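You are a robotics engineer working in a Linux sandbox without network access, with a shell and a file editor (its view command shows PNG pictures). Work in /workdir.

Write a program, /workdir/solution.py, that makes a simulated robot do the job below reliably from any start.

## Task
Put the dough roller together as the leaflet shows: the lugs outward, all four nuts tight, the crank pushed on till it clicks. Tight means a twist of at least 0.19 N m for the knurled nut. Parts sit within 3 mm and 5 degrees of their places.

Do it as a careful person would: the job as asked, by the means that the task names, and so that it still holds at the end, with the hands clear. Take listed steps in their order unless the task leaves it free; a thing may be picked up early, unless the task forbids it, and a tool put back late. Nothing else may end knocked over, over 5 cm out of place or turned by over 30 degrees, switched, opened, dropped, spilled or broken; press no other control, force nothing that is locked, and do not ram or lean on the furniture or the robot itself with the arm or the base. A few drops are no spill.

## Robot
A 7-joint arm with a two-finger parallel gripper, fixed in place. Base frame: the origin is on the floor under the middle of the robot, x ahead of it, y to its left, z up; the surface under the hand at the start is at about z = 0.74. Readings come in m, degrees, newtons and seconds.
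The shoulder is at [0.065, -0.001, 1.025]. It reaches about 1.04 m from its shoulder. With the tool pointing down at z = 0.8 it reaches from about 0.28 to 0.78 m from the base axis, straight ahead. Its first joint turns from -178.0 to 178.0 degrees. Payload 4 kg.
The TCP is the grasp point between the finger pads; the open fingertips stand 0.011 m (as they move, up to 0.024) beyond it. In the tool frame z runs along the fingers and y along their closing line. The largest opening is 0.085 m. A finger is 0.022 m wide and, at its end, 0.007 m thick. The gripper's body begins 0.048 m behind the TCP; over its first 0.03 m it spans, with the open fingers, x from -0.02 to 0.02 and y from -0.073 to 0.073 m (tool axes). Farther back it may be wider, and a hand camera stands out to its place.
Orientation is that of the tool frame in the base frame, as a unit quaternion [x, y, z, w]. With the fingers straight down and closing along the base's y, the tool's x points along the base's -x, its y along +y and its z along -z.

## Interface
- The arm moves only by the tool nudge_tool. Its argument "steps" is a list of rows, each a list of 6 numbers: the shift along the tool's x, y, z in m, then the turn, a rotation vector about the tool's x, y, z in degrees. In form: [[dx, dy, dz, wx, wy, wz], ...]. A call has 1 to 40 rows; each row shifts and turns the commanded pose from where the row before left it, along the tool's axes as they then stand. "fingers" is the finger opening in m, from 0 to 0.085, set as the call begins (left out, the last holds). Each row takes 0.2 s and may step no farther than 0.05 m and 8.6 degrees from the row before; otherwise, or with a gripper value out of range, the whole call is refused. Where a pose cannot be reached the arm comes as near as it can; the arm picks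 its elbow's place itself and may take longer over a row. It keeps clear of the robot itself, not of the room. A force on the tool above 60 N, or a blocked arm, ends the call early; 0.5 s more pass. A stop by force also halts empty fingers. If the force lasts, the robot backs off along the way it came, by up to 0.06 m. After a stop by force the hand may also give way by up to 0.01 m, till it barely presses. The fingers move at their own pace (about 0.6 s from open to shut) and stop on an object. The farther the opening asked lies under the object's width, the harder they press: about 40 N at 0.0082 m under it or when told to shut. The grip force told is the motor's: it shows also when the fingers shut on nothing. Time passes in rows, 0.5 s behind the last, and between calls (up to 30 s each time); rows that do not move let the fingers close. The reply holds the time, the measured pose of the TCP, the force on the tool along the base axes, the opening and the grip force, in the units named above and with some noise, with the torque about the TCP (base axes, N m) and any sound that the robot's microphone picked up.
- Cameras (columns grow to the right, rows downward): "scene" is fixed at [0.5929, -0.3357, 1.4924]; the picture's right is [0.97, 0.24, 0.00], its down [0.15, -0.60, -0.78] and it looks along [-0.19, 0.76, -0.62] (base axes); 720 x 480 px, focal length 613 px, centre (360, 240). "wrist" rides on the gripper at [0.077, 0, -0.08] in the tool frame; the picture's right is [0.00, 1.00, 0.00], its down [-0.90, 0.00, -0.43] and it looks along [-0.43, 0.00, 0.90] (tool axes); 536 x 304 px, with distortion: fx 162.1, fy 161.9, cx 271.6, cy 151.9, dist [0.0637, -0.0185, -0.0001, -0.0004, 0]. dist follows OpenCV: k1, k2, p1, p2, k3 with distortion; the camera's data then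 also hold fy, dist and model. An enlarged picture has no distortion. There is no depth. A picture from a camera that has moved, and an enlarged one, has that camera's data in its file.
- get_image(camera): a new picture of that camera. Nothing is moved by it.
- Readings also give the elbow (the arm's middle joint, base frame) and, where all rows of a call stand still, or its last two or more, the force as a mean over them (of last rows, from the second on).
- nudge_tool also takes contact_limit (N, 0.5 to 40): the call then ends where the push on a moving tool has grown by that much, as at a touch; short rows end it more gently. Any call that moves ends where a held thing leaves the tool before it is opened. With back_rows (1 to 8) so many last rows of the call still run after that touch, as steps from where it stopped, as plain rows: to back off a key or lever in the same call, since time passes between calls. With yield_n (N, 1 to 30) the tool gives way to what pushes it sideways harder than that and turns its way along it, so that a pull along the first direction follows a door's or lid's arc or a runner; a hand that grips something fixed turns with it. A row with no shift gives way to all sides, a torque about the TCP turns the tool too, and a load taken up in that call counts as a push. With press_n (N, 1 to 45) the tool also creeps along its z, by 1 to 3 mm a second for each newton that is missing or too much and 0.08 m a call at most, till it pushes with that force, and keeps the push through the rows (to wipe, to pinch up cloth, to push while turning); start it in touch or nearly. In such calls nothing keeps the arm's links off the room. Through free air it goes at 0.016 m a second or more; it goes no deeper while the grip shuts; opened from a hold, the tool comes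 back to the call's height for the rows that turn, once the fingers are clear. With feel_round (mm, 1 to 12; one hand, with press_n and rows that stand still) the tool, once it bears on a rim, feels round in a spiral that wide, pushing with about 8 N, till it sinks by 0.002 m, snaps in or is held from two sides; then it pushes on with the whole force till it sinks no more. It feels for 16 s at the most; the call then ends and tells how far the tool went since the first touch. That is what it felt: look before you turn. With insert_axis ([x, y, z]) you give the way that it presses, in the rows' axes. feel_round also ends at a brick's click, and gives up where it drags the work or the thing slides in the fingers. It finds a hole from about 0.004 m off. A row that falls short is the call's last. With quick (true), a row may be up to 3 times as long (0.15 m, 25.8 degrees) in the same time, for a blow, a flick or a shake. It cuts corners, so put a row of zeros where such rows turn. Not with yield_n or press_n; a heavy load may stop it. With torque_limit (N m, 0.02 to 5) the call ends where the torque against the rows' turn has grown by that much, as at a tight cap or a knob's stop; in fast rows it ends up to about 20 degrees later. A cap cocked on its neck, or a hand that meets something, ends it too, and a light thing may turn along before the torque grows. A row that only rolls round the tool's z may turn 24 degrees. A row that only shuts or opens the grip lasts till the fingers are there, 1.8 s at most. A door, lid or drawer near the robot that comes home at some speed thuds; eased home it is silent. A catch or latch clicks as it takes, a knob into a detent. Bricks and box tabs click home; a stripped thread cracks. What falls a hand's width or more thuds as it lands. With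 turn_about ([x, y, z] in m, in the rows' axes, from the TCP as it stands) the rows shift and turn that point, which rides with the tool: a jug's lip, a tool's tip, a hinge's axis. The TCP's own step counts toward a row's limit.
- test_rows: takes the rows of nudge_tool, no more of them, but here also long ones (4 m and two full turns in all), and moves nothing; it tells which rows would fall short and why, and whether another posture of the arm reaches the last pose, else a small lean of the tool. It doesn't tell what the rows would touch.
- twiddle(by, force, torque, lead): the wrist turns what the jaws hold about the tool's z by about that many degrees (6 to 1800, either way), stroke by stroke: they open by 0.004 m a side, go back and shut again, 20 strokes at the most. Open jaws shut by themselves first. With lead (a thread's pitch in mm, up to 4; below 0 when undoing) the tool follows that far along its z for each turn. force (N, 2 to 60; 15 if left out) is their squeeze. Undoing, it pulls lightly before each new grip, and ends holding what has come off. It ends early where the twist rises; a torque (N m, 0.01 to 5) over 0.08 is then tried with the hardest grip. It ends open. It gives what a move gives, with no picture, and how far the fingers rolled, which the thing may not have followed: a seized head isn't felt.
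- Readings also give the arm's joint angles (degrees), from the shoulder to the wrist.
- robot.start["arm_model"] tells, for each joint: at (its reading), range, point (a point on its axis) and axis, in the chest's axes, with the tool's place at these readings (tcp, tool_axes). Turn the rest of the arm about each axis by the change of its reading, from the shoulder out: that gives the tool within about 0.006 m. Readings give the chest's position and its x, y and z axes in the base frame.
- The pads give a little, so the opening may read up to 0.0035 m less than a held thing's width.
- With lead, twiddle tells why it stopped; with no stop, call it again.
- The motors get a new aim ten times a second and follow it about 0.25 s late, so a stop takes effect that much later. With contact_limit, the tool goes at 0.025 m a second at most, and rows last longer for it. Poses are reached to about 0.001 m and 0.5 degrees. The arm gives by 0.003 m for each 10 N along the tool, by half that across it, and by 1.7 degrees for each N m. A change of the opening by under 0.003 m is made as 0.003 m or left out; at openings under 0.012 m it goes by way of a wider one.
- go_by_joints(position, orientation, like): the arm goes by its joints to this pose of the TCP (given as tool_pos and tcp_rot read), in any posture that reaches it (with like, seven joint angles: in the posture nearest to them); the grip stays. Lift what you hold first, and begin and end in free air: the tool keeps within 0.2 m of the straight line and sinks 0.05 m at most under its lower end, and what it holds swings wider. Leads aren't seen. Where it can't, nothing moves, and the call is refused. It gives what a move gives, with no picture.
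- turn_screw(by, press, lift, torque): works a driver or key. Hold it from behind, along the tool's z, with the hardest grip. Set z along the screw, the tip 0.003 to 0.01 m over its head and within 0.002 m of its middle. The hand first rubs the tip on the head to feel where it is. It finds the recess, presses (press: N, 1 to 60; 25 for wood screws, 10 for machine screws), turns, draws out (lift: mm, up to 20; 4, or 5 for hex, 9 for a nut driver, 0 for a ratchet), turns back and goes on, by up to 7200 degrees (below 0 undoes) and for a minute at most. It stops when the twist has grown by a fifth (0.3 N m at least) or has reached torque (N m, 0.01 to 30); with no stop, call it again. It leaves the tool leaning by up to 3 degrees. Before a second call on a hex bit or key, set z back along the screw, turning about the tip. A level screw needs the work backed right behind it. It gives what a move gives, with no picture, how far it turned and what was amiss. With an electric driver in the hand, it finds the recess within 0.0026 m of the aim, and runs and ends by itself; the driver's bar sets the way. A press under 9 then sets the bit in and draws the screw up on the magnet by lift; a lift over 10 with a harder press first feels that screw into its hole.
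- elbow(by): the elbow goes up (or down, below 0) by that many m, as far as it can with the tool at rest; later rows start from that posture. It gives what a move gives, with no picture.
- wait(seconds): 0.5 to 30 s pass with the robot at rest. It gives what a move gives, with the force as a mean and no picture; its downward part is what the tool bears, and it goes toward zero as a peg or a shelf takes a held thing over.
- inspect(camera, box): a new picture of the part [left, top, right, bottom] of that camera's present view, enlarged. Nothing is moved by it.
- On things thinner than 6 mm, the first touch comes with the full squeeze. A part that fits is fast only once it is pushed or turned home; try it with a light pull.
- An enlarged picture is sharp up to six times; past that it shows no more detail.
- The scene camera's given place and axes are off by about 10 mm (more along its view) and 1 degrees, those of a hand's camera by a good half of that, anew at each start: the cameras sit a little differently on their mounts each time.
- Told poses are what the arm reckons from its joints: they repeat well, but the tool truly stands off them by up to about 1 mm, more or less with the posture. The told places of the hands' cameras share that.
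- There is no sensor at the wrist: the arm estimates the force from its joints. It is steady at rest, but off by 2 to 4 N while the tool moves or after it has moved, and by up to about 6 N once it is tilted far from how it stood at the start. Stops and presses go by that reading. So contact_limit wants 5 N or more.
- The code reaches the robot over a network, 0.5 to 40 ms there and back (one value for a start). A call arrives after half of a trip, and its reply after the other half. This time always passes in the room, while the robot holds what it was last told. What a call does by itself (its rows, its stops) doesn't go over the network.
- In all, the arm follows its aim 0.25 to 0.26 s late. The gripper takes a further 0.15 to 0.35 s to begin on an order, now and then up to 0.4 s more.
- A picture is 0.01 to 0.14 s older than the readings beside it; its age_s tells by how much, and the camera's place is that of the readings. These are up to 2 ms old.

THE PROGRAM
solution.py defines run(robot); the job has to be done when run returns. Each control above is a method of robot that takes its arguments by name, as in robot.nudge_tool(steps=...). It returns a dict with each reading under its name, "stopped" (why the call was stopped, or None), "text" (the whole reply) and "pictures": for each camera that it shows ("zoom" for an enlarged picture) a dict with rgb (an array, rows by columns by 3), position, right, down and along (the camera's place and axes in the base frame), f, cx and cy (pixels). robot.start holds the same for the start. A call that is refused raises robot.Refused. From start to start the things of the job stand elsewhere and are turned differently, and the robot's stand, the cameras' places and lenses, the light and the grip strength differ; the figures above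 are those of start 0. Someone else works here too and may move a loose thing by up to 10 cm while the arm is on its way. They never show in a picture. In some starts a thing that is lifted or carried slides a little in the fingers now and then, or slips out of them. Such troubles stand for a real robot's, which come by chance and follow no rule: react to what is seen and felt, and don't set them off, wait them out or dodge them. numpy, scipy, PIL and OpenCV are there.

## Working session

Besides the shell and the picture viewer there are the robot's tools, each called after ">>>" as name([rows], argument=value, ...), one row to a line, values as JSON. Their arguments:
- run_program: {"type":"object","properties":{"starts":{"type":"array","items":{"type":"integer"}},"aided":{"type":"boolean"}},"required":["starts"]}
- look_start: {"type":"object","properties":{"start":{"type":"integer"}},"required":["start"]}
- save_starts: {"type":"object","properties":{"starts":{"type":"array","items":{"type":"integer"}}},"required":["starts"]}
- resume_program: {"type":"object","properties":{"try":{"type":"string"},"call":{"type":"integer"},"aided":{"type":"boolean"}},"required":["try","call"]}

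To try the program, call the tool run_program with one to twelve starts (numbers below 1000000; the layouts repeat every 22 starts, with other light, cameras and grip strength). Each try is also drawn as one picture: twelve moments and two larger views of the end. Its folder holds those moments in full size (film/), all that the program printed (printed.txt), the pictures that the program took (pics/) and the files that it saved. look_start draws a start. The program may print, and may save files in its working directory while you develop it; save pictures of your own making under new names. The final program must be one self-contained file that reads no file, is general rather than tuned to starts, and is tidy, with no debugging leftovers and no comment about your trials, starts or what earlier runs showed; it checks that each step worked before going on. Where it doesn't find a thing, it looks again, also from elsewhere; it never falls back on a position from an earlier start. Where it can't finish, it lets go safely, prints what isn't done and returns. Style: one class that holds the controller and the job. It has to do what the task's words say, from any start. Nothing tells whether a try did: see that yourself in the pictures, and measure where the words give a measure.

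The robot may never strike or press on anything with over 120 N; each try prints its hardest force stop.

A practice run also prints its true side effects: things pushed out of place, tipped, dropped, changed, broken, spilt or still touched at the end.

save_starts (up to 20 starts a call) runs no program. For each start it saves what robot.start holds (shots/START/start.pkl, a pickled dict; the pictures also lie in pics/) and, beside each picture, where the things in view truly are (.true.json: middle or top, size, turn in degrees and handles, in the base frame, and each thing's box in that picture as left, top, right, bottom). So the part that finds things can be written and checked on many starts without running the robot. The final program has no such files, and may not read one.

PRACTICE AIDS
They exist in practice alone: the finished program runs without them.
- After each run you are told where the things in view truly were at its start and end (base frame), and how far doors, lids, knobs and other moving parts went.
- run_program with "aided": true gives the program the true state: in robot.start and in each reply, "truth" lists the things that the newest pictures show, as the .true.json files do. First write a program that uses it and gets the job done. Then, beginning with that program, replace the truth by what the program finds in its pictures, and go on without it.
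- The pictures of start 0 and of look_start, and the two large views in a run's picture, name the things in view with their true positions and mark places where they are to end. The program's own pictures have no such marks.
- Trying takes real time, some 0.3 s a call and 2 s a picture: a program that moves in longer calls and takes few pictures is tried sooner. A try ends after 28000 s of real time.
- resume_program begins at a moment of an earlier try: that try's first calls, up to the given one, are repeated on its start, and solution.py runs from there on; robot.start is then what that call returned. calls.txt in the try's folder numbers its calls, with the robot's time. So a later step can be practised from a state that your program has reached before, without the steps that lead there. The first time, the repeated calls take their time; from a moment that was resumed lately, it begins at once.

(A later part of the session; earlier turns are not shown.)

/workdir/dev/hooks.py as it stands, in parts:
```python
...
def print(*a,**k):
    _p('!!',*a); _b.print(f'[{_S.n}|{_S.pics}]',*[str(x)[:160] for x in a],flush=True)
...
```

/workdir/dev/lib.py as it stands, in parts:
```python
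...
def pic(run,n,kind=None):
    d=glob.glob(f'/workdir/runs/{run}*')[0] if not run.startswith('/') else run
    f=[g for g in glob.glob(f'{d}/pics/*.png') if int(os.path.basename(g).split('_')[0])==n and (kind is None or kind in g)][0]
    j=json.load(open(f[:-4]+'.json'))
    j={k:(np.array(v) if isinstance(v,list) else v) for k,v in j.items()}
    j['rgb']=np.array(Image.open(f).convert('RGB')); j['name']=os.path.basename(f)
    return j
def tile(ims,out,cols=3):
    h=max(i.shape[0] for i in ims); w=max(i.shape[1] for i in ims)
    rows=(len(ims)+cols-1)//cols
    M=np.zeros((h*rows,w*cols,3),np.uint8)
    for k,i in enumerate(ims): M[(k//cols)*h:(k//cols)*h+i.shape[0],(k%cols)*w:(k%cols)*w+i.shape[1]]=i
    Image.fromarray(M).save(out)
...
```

```bash
cd /workdir; grep -n -A70 "nut has left" runs/027_start2002/log.txt | cut -c1-260 | head -10; grep -n -B22 -A60 "nut has left" runs/027_start2002/log.txt | cut -c1-260
```

```text
317:[580|139] !! nut: the nut has left the fingers
318-[582|139] search ['nut'] mishap [53.0, -109.0, -0.0]
319-[586|140] scan 2 -> 2 missing ['nut']
320-[590|141] scan 2 -> 2 missing ['nut']
321-[595|143] recognise 1 ['nut'] [-665.0, -107.0, 18.0] [[0.12, 0.0]] -> None 0.0s
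322-[600|144] scan 2 -> 2 missing ['nut']
323-[604|145] scan 2 -> 2 missing ['nut']
324-[621|151] recognise 3 ['nut'] [-112.0, 229.0, 10.0] [[0.2, 0.13, 0.13]] -> None 1.5s
325-[627|153] recognise 1 ['nut'] [-204.0, 375.0, 10.0] [[0.0]] -> None 0.0s
326-[633|155] recognise 1 ['nut'] [136.0, 449.0, 10.0] [[0.13, 0.0]] -> None 0.0s
295-[556|135]    . twiddle 0 {'by': 360.0, 'force': 15.0, 'torque': 0.304, 'lead': 1.0} t 1293.7 F [-2.1, 0.1, 2.1] T [-0.18, -0.41, -0.09] op 0.0385 0.0 j [69.0, 39.0, 7.0, 70.0, -5.0, 73.0, -92.0] | fingers rolled: 360.0 / strokes: 4
296-[556|135] short 0.93 off [1.67, 0.11, 0.93] F [-1.5, -1.4, 2.1]
297-[557|135]    . twiddle 0 {'by': 360.0, 'force': 15.0, 'torque': 0.304, 'lead': 1.0} t 1326.2 F [-2.6, -1.0, 0.1] T [0.02, -0.33, 0.11] op 0.0385 0.1 j [68.0, 39.0, 7.0, 70.0, -4.0, 73.0, -92.0] | fingers rolled: 360.0 / strokes: 4
298-[557|135] short -0.47 off [2.8, 0.54, -0.47] F [-1.1, -2.6, 0.1]
299-[558|135]    . twiddle 0 {'by': 360.0, 'force': 15.0, 'torque': 0.304, 'lead': 1.0} t 1358.7 F [-1.0, -0.2, -1.3] T [-0.06, -0.05, 0.0] op 0.0385 0.1 j [68.0, 40.0, 6.0, 69.0, -4.0, 75.0, -92.0] | fingers rolled: 360.0 / strokes: 4
300-[558|135] short -1.57 off [1.88, 0.6, -1.57] F [-0.6, -0.9, -1.3]
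301-[559|135]    . twiddle 0 {'by': 360.0, 'force': 15.0, 'torque': 0.304, 'lead': 1.0} t 1370.4 F [-1.5, 0.7, -1.7] T [-0.14, -0.25, -0.04] op 0.0385 0.1 j [70.0, 39.0, 9.0, 70.0, -6.0, 73.0, -103.0] | fingers rolled: 2.0 / strokes: 2 / stopped: the twist at 
302-[559|135] short -1.57 off [1.53, 0.25, -1.57] F [-1.6, -0.6, -1.7]
303-[560|135]    . twiddle 0 {'by': 90.0, 'force': 15.0, 'torque': 0.456, 'lead': 1.0} t 1402.6 F [-1.5, -0.3, -1.2] T [-0.23, -0.19, 0.04] op 0.0385 0.0 j [76.0, 40.0, 20.0, 71.0, -12.0, 73.0, -143.0] | fingers rolled: 90.0 / strokes: 4
304-[560|135] short -2.47 off [2.1, -0.31, -2.47] F [-0.8, -1.3, -1.2]
305-[561|135]    . twiddle 0 {'by': 360.0, 'force': 15.0, 'torque': 0.304, 'lead': 1.0} t 1434.3 F [-0.5, -0.8, -1.5] T [-0.09, -0.09, 0.03] op 0.0385 0.0 j [63.0, 39.0, -4.0, 71.0, 3.0, 72.0, -36.0] | fingers rolled: 54.0 / strokes: 4 / stopped: the twist at 
306-[561|135] short -2.37 off [1.61, -0.53, -2.37] F [0.2, -0.9, -1.5]
307-[562|135]    . twiddle 0 {'by': 90.0, 'force': 15.0, 'torque': 0.456, 'lead': 1.0} t 1443.2 F [-1.5, 0.2, -0.2] T [-0.16, -0.21, 0.07] op 0.0385 0.1 j [74.0, 39.0, 16.0, 71.0, -10.0, 72.0, -117.0] | fingers rolled: 90.0 / strokes: 2
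308-[566|136] sight_frame share 0.52 106 x [0.61, -0.29, -0.93, 0.26, -0.46, 0.36]
309-[566|136] sight_seated nut [0.65, 0.67, 0.24, 0.26, 0.17] ([0.29, -0.78, -0.68], 0.87, 'err [0.2, -0.2, -0.9] yaw 89.4 vs 140.0 tilt 0')
310-[566|136] == fitted nut clock 1446.8
311-[566|136] choose nut seat w26 cost 3 at [41.0, -131.9, 0.0] yaw 45.2 tilt 0.0 lean 0>-8 j4 112 j7 7 0.7s
312-[573|138] sight_lying True [0.61, 0.62] [39.7, -130.9, 0.0] yaw 47.0 tilt 0.0 err [0.4, 0.5, -0.2] yaw 1.4 vs 157.0 tilt 0
313-[578|139] sight_held share 0.67 0.68 151 moved [0.5, -0.5, -0.1] 2.7 0.3s [40.0, -130.5, 40.0] yaw 45.1 tilt 2.5 err [0.8, 0.2, -0.2] yaw -0.5 vs 157.0 tilt 1
314-[578|139] route 21 0.1s [52.0, 34.0, 0.0, 110.0, -0.0, 36.0, 7.0] [46.0, 31.0, 0.0, 76.0, 3.0, 73.0, 87.0]
315-[579|139]    . nudge_tool 10 {} t 1471.2 F [-0.3, -0.9, -1.9] T [-0.13, -0.05, -0.15] op 0.0 22.8 j [46.0, 29.0, -6.0, 101.0, 4.0, 50.0, 22.0] | heard: thud / stopped in row 7: the held thing left the tool
316-[580|139]    . nudge_tool 1 {'fingers': 0.026} t 1472.4 F [-0.1, -0.9, -1.7] T [-0.1, -0.05, -0.15] op 0.0259 0.1 j [46.0, 29.0, -6.0, 101.0, 4.0, 50.0, 22.0] | heard: thud
317:[580|139] !! nut: the nut has left the fingers
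318-[582|139] search ['nut'] mishap [53.0, -109.0, -0.0]
319-[586|140] scan 2 -> 2 missing ['nut']
320-[590|141] scan 2 -> 2 missing ['nut']
321-[595|143] recognise 1 ['nut'] [-665.0, -107.0, 18.0] [[0.12, 0.0]] -> None 0.0s
322-[600|144] scan 2 -> 2 missing ['nut']
323-[604|145] scan 2 -> 2 missing ['nut']
324-[621|151] recognise 3 ['nut'] [-112.0, 229.0, 10.0] [[0.2, 0.13, 0.13]] -> None 1.5s
325-[627|153] recognise 1 ['nut'] [-204.0, 375.0, 10.0] [[0.0]] -> None 0.0s
326-[633|155] recognise 1 ['nut'] [136.0, 449.0, 10.0] [[0.13, 0.0]] -> None 0.0s
327-[638|156] scan 2 -> 2 missing ['nut']
328-[642|157] scan 2 -> 2 missing ['nut']
329-[659|163] recognise 3 ['nut'] [227.0, 167.0, 10.0] [[0.08, 0.07, 0.07]] -> None 1.9s
330-[665|165] recognise 1 ['nut'] [-7.0, 448.0, 10.0] [[0.13, 0.0]] -> None 0.0s
331-[671|167] recognise 1 ['nut'] [184.0, 447.0, 10.0] [[0.14, 0.0]] -> None 0.0s
332-[676|168] scan 2 -> 2 missing ['nut']
333-[681|170] recognise 1 ['nut'] [40.0, 451.0, 10.0] [[0.14, 0.0]] -> None 0.0s
334-[686|172] recognise 1 ['nut'] [88.0, 451.0, 10.0] [[0.12, 0.0]] -> None 0.0s
335-[689|172] REFUSED go_by_joints it found no way there; nothing moved
336-[691|172] REFUSED go_by_joints it found no way there; nothing moved
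337-[693|172] REFUSED go_by_joints it found no way there; nothing moved
338-[695|172] REFUSED go_by_joints it found no way there; nothing moved
339-[698|173] scan 2 -> 2 missing ['nut']
340-[702|174] scan 2 -> 2 missing ['nut']
341-[706|175] scan 2 -> 2 missing ['nut']
342-[710|176] scan 2 -> 2 missing ['nut']
343-[714|177] scan 2 -> 2 missing ['nut']
344-[718|178] scan 2 -> 2 missing ['nut']
345-[735|184] recognise 3 ['nut'] [27.0, 14.0, 10.0] [[0.0, 0.0, 0.0]] -> None 0.6s
346-[741|186] recognise 1 ['nut'] [-191.0, 354.0, 10.0] [[0.0]] -> None 0.0s
347-[746|187] scan 2 -> 2 missing ['nut']
348-[750|188] scan 2 -> 2 missing ['nut']
349-[754|189] scan 2 -> 2 missing ['nut']
350-[759|191] recognise 1 ['nut'] [75.0, 445.0, 10.0] [[0.15, 0.0]] -> None 0.0s
351-[764|193] recognise 1 ['nut'] [112.0, 445.0, 10.0] [[0.15, 0.0]] -> None 0.0s
352-[769|194] scan 2 -> 2 missing ['nut']
353-[774|196] recognise 1 ['nut'] [-657.0, -59.0, 10.0] [[0.23, 0.0]] -> None 0.0s
354-[779|197] scan 2 -> 2 missing ['nut']
355-[783|198] scan 2 -> 2 missing ['nut']
356-[787|199] scan 2 -> 2 missing ['nut']
357-[791|200] scan 2 -> 2 missing ['nut']
358-[795|201] scan 2 -> 2 missing ['nut']
359-[799|202] scan 2 -> 2 missing ['nut']
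360-[803|203] scan 2 -> 2 missing ['nut']
361-[808|205] recognise 1 ['nut'] [-37.0, 439.0, 10.0] [[0.13, 0.0]] -> None 0.0s
362-[813|207] recognise 1 ['nut'] [-82.0, 440.0, 10.0] [[0.14, 0.0]] -> None 0.0s
363-[818|208] scan 2 -> 2 missing ['nut']
364-[820|208] REFUSED go_by_joints it found no way there; nothing moved
365-[822|208] REFUSED go_by_joints it found no way there; nothing moved
366-[824|208] REFUSED go_by_joints it found no way there; nothing moved
367-[826|208] REFUSED go_by_joints it found no way there; nothing moved
368-[829|209] scan 2 -> 2 missing ['nut']
369-[833|210] scan 2 -> 2 missing ['nut']
370-[833|210] searched; unfound {'nut'} [('leaflet', '[-319.1, 194.4, 0.4] yaw 3.6 tilt 0.0'), ('cradle', '[-314.3, -3.7, 0.1] yaw 0.0 tilt 0.0')]
371-[833|210] choose nut seat w26 cost 1 at [-212.0, -120.0, 0.2] yaw 45.7 tilt 0.0 lean 0>-8 j4 89 j7 -5 0.3s
372-[836|211] scan 2 -> 2 missing ['nut']
373-[839|212] sight_lying True [0.64, 0.65] [-212.1, -118.3, 0.1] yaw 46.1 tilt 0.0 err [0.2, 1.2, -0.1] yaw 0.5 vs 146.0 tilt 0
374-[844|213] sight_held share 0.65 0.65 151 moved [-0.3, -0.5, 0.5] 0.3 0.2s [-213.0, -118.2, 39.0] yaw 45.6 tilt 0.4 err [-0.3, 0.9, -1.3] yaw 0.0 vs 147.0 tilt 0
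375-[844|213] route 31 0.4s [80.0, 44.0, 0.0, 87.0, 0.0, 48.0, -5.0] [45.0, 31.0, 0.0, 75.0, 0.0, 74.0, 75.0]
376-[847|213]    . elbow j [48.0, 32.0, -10.0, 98.0, 7.0, 51.0, 45.0] -> [48.0, 32.0, -10.0, 98.0, 7.0, 51.0, 45.0] tool moved [0.0, 0.0, 0.0] None
377-[849|213]    . elbow j [38.0, 32.0, -14.0, 76.0, 8.0, 73.0, 66.0] -> [38.0, 32.0, -14.0, 76.0, 8.0, 73.0, 66.0] tool moved [-0.2, -0.1, -0.2] None
```

View /workdir/runs/027_start2002/film.png

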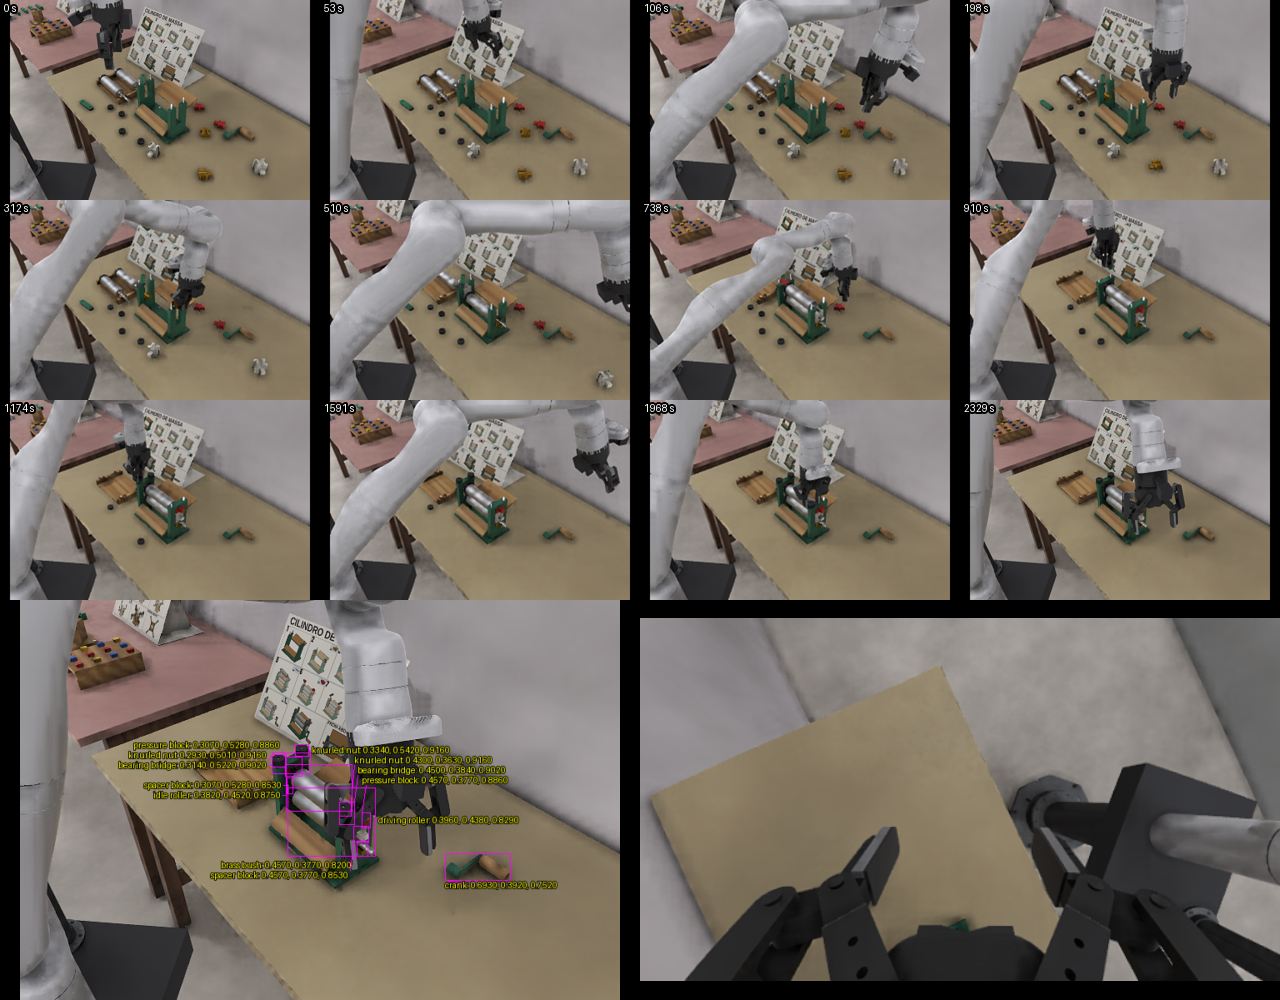

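```bash
cd /workdir; cat dev/pics.py; ls runs/027_start2002/pics | sed -n 275,290p; python dev/pics.py 027_start2002 3 139 140 141 144 145 175 176 177 178 181 182 183
```

```text
import sys; sys.path.insert(0,'/workdir/dev')
from lib import *
run=sys.argv[1]; ims=[]
for n in sys.argv[3:]:
    p=pic(run,int(n)); im=p['rgb'].copy(); cv2.putText(im,p['name'],(3,12),0,.4,(255,255,0),1); ims.append(im)
tile(ims,'/workdir/dev/m.png',int(sys.argv[2]))
419_zoom.json
419_zoom.png
422_zoom.json
422_zoom.png
428_zoom.json
428_zoom.png
441_zoom.json
441_zoom.png
449_zoom.json
449_zoom.png
453_wrist.json
453_wrist.png
454_zoom.json
454_zoom.png
457_zoom.json
457_zoom.pngTraceback (most recent call last):
  File "/workdir/dev/pics.py", line 5, in <module>
    p=pic(run,int(n)); im=p['rgb'].copy(); cv2.putText(im,p['name'],(3,12),0,.4,(255,255,0),1); ims.append(im)
  File "/workdir/dev/lib.py", line 12, in pic
    f=[g for g in glob.glob(f'{d}/pics/*.png') if int(os.path.basename(g).split('_')[0])==n and (kind is None or kind in g)][0]
      ~~~~~~~~~~~~~~~~~~~~~~~~~~~~~~~~~~~~~~~~~~~~~~~~~~~~~~~~~~~~~~~~~~~~~~~~~~~~~~~~~~~~~~~~~~~~~~~~~~~~~~~~~~~~~~~~~~~~~~^^^
IndexError: list index out of range
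```

View /workdir/dev/m.png

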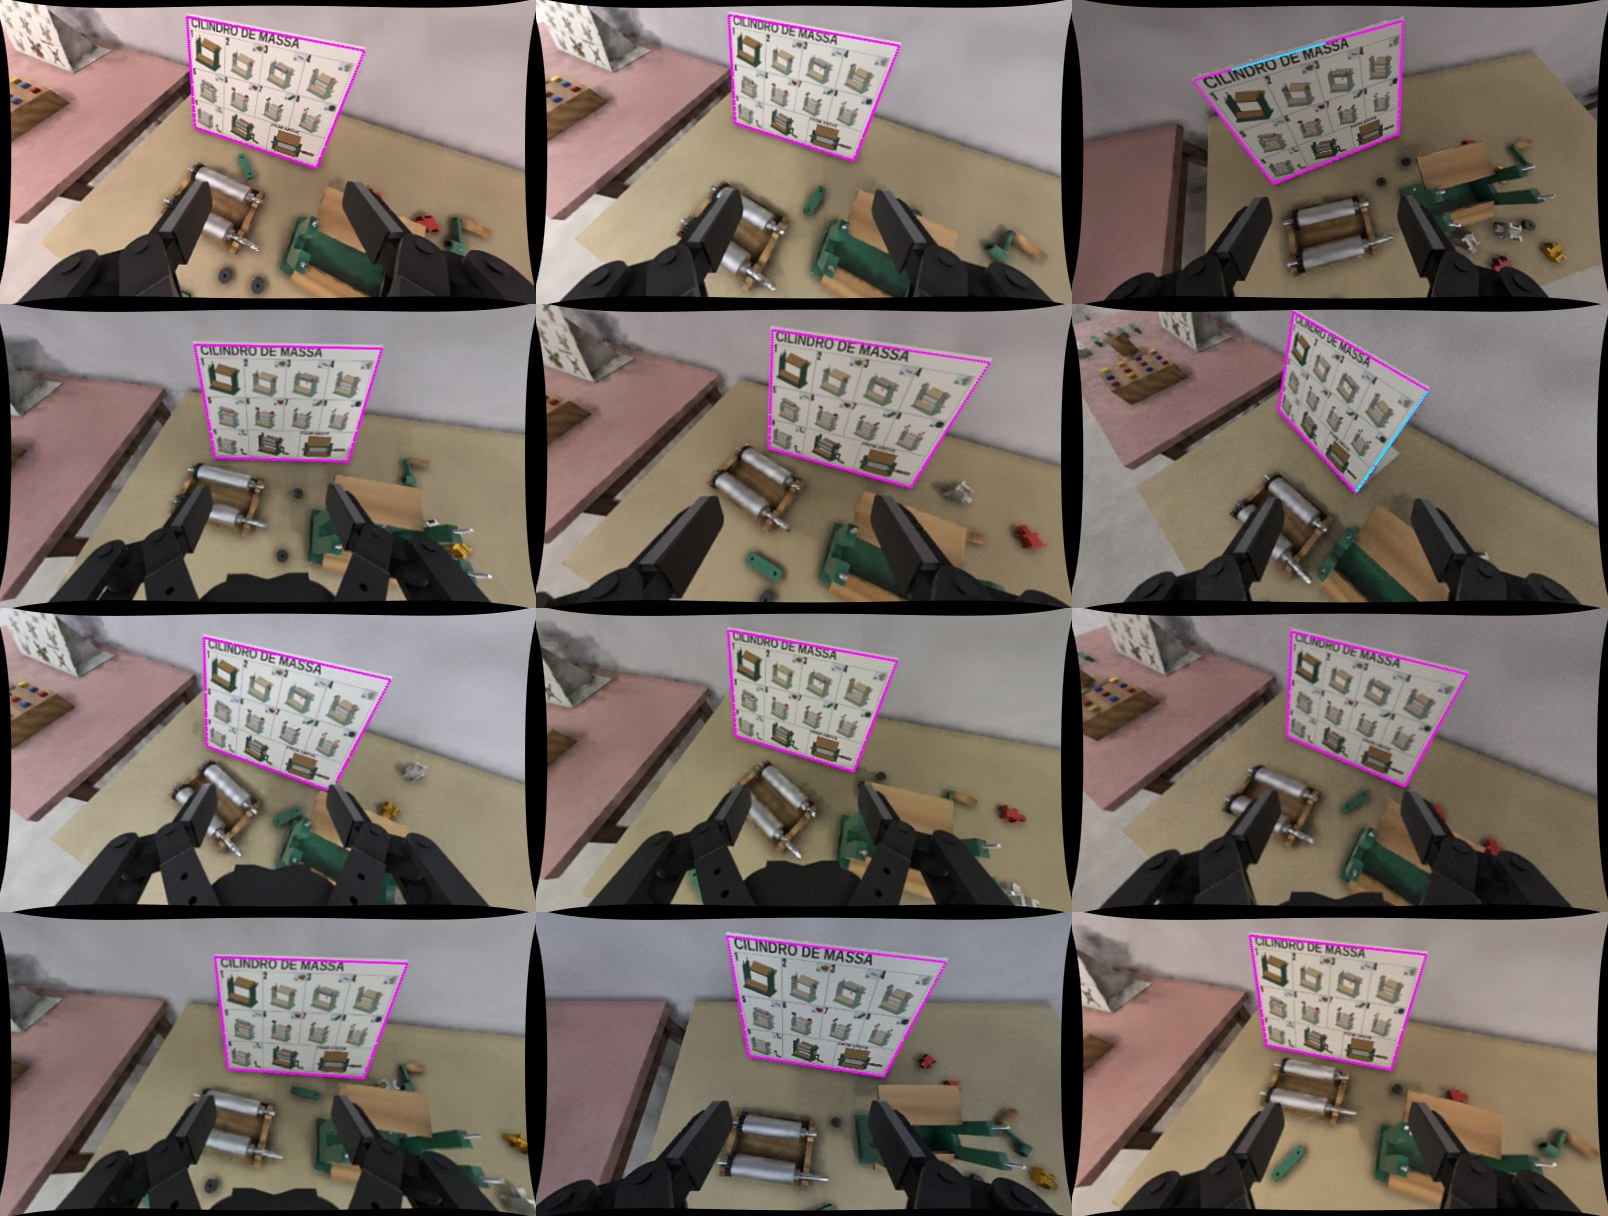

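```bash
cd /workdir; cat dev/lib.py | head -30; ls runs/027_start2002/pics | grep png | sort -n | sed -n 138,190p | tr '\n' ' '; python dev/pics.py 027_start2002 3 578 586 590 594 600 604 706 710 714 718 746 750
```

```text
import glob,json,os,sys
import numpy as np, cv2
from PIL import Image
NS={}
def load_src(names=None):
    src=''.join(open(f).read() for f in sorted(glob.glob('/workdir/src/*.py')) if names is None or os.path.basename(f)[0] in names)
    open('/tmp/_sol.py','w').write(src)
    exec(compile(src,'/tmp/_sol.py','exec'),NS)
    return NS
def pic(run,n,kind=None):
    d=glob.glob(f'/workdir/runs/{run}*')[0] if not run.startswith('/') else run
    f=[g for g in glob.glob(f'{d}/pics/*.png') if int(os.path.basename(g).split('_')[0])==n and (kind is None or kind in g)][0]
    j=json.load(open(f[:-4]+'.json'))
    j={k:(np.array(v) if isinstance(v,list) else v) for k,v in j.items()}
    j['rgb']=np.array(Image.open(f).convert('RGB')); j['name']=os.path.basename(f)
    return j
def tile(ims,out,cols=3):
    h=max(i.shape[0] for i in ims); w=max(i.shape[1] for i in ims)
    rows=(len(ims)+cols-1)//cols
    M=np.zeros((h*rows,w*cols,3),np.uint8)
    for k,i in enumerate(ims): M[(k//cols)*h:(k//cols)*h+i.shape[0],(k%cols)*w:(k%cols)*w+i.shape[1]]=i
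    Image.fromarray(M).save(out)
def overlay(view,items,z=1,crop=None,label=None):
    im=cv2.resize(view.rgb,None,fx=z,fy=z,interpolation=cv2.INTER_CUBIC) if z!=1 else view.rgb.copy()
    for k,(sh,pose) in enumerate(items):
        e=NS['visible_edges'](sh,pose,view,1500)
        for p,o in zip(e.pixels,e.outline):
            q=(p+0.5)*z-0.5
            cv2.circle(im,(int(round(q[0]*16)),int(round(q[1]*16))),10,(255,0,255) if o else (0,255,255),-1,cv2.LINE_AA,4)
    if label: cv2.putText(im,label,(3,12),cv2.FONT_HERSHEY_SIMPLEX,0.4,(255,255,0),1)
625_zoom.png 629_wrist.png 632_zoom.png 637_zoom.png 645_wrist.png 649_wrist.png 653_wrist.png 654_zoom.png 659_wrist.png 663_wrist.png 667_wrist.png 668_zoom.png 674_wrist.png 675_zoom.png 680_wrist.png 681_zoom.png 686_wrist.png 687_zoom.png 692_wrist.png 693_zoom.png 698_wrist.png 702_wrist.png 706_wrist.png 707_zoom.png 712_wrist.png 713_zoom.png 718_wrist.png 719_zoom.png 724_wrist.png 725_zoom.png 730_wrist.png 731_zoom.png 736_wrist.png 741_wrist.png 742_zoom.png 746_wrist.png 747_zoom.png 759_wrist.png 763_wrist.png 767_wrist.png 771_wrist.png 775_wrist.png 779_wrist.png 783_wrist.png 784_zoom.png 789_wrist.png 790_zoom.png 795_wrist.png 796_zoom.png 801_wrist.png 802_zoom.png 808_wrist.png 812_wrist.png Traceback (most recent call last):
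  File "/workdir/dev/pics.py", line 5, in <module>
    p=pic(run,int(n)); im=p['rgb'].copy(); cv2.putText(im,p['name'],(3,12),0,.4,(255,255,0),1); ims.append(im)
  File "/workdir/dev/lib.py", line 12, in pic
    f=[g for g in glob.glob(f'{d}/pics/*.png') if int(os.path.basename(g).split('_')[0])==n and (kind is None or kind in g)][0]
      ~~~~~~~~~~~~~~~~~~~~~~~~~~~~~~~~~~~~~~~~~~~~~~~~~~~~~~~~~~~~~~~~~~~~~~~~~~~~~~~~~~~~~~~~~~~~~~~~~~~~~~~~~~~~~~~~~~~~~~^^^
IndexError: list index out of range
```

View /workdir/dev/m.png

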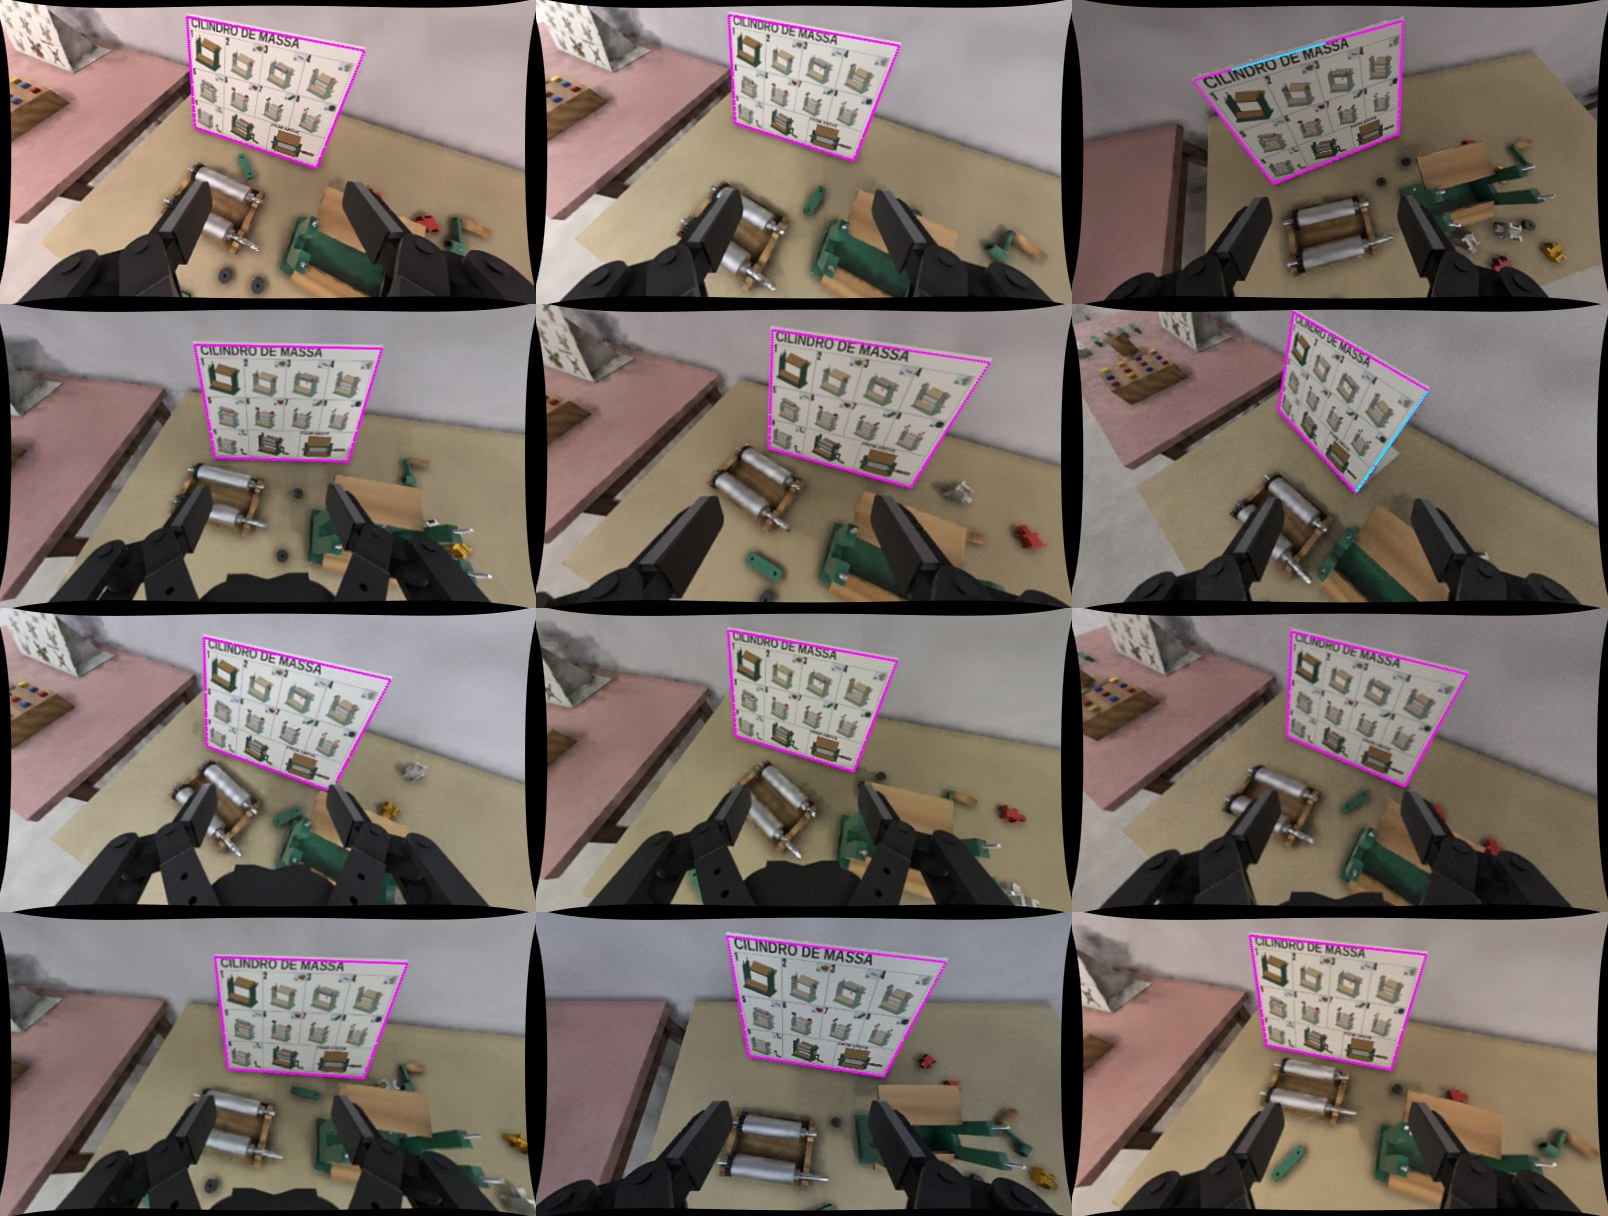

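```bash
cd /workdir; cat > dev/nth.py <<'E'
# dev/nth.py RUN cols k...  (k = the log's picture counter)
import sys; sys.path.insert(0,'/workdir/dev')
from lib import *
run=sys.argv[1]; d=glob.glob(f'/workdir/runs/{run}*')[0]
ns=sorted({int(os.path.basename(g).split('_')[0]) for g in glob.glob(d+'/pics/*.png')})
ims=[]
for k in sys.argv[3:]:
    p=pic(run,ns[int(k)]); im=p['rgb'].copy(); cv2.putText(im,k+' '+p['name'],(3,12),0,.4,(255,255,0),1); ims.append(im)
tile(ims,'/workdir/dev/m.png',int(sys.argv[2])); print('ok',len(ns))
E
rm dev/m.png; python dev/nth.py 027_start2002 3 139 140 141 144 145 156 175 176 177 178 187 188; grep -n "thud" runs/027_start2002/calls.txt | cut -c1-200
```

```text
ok 267
```

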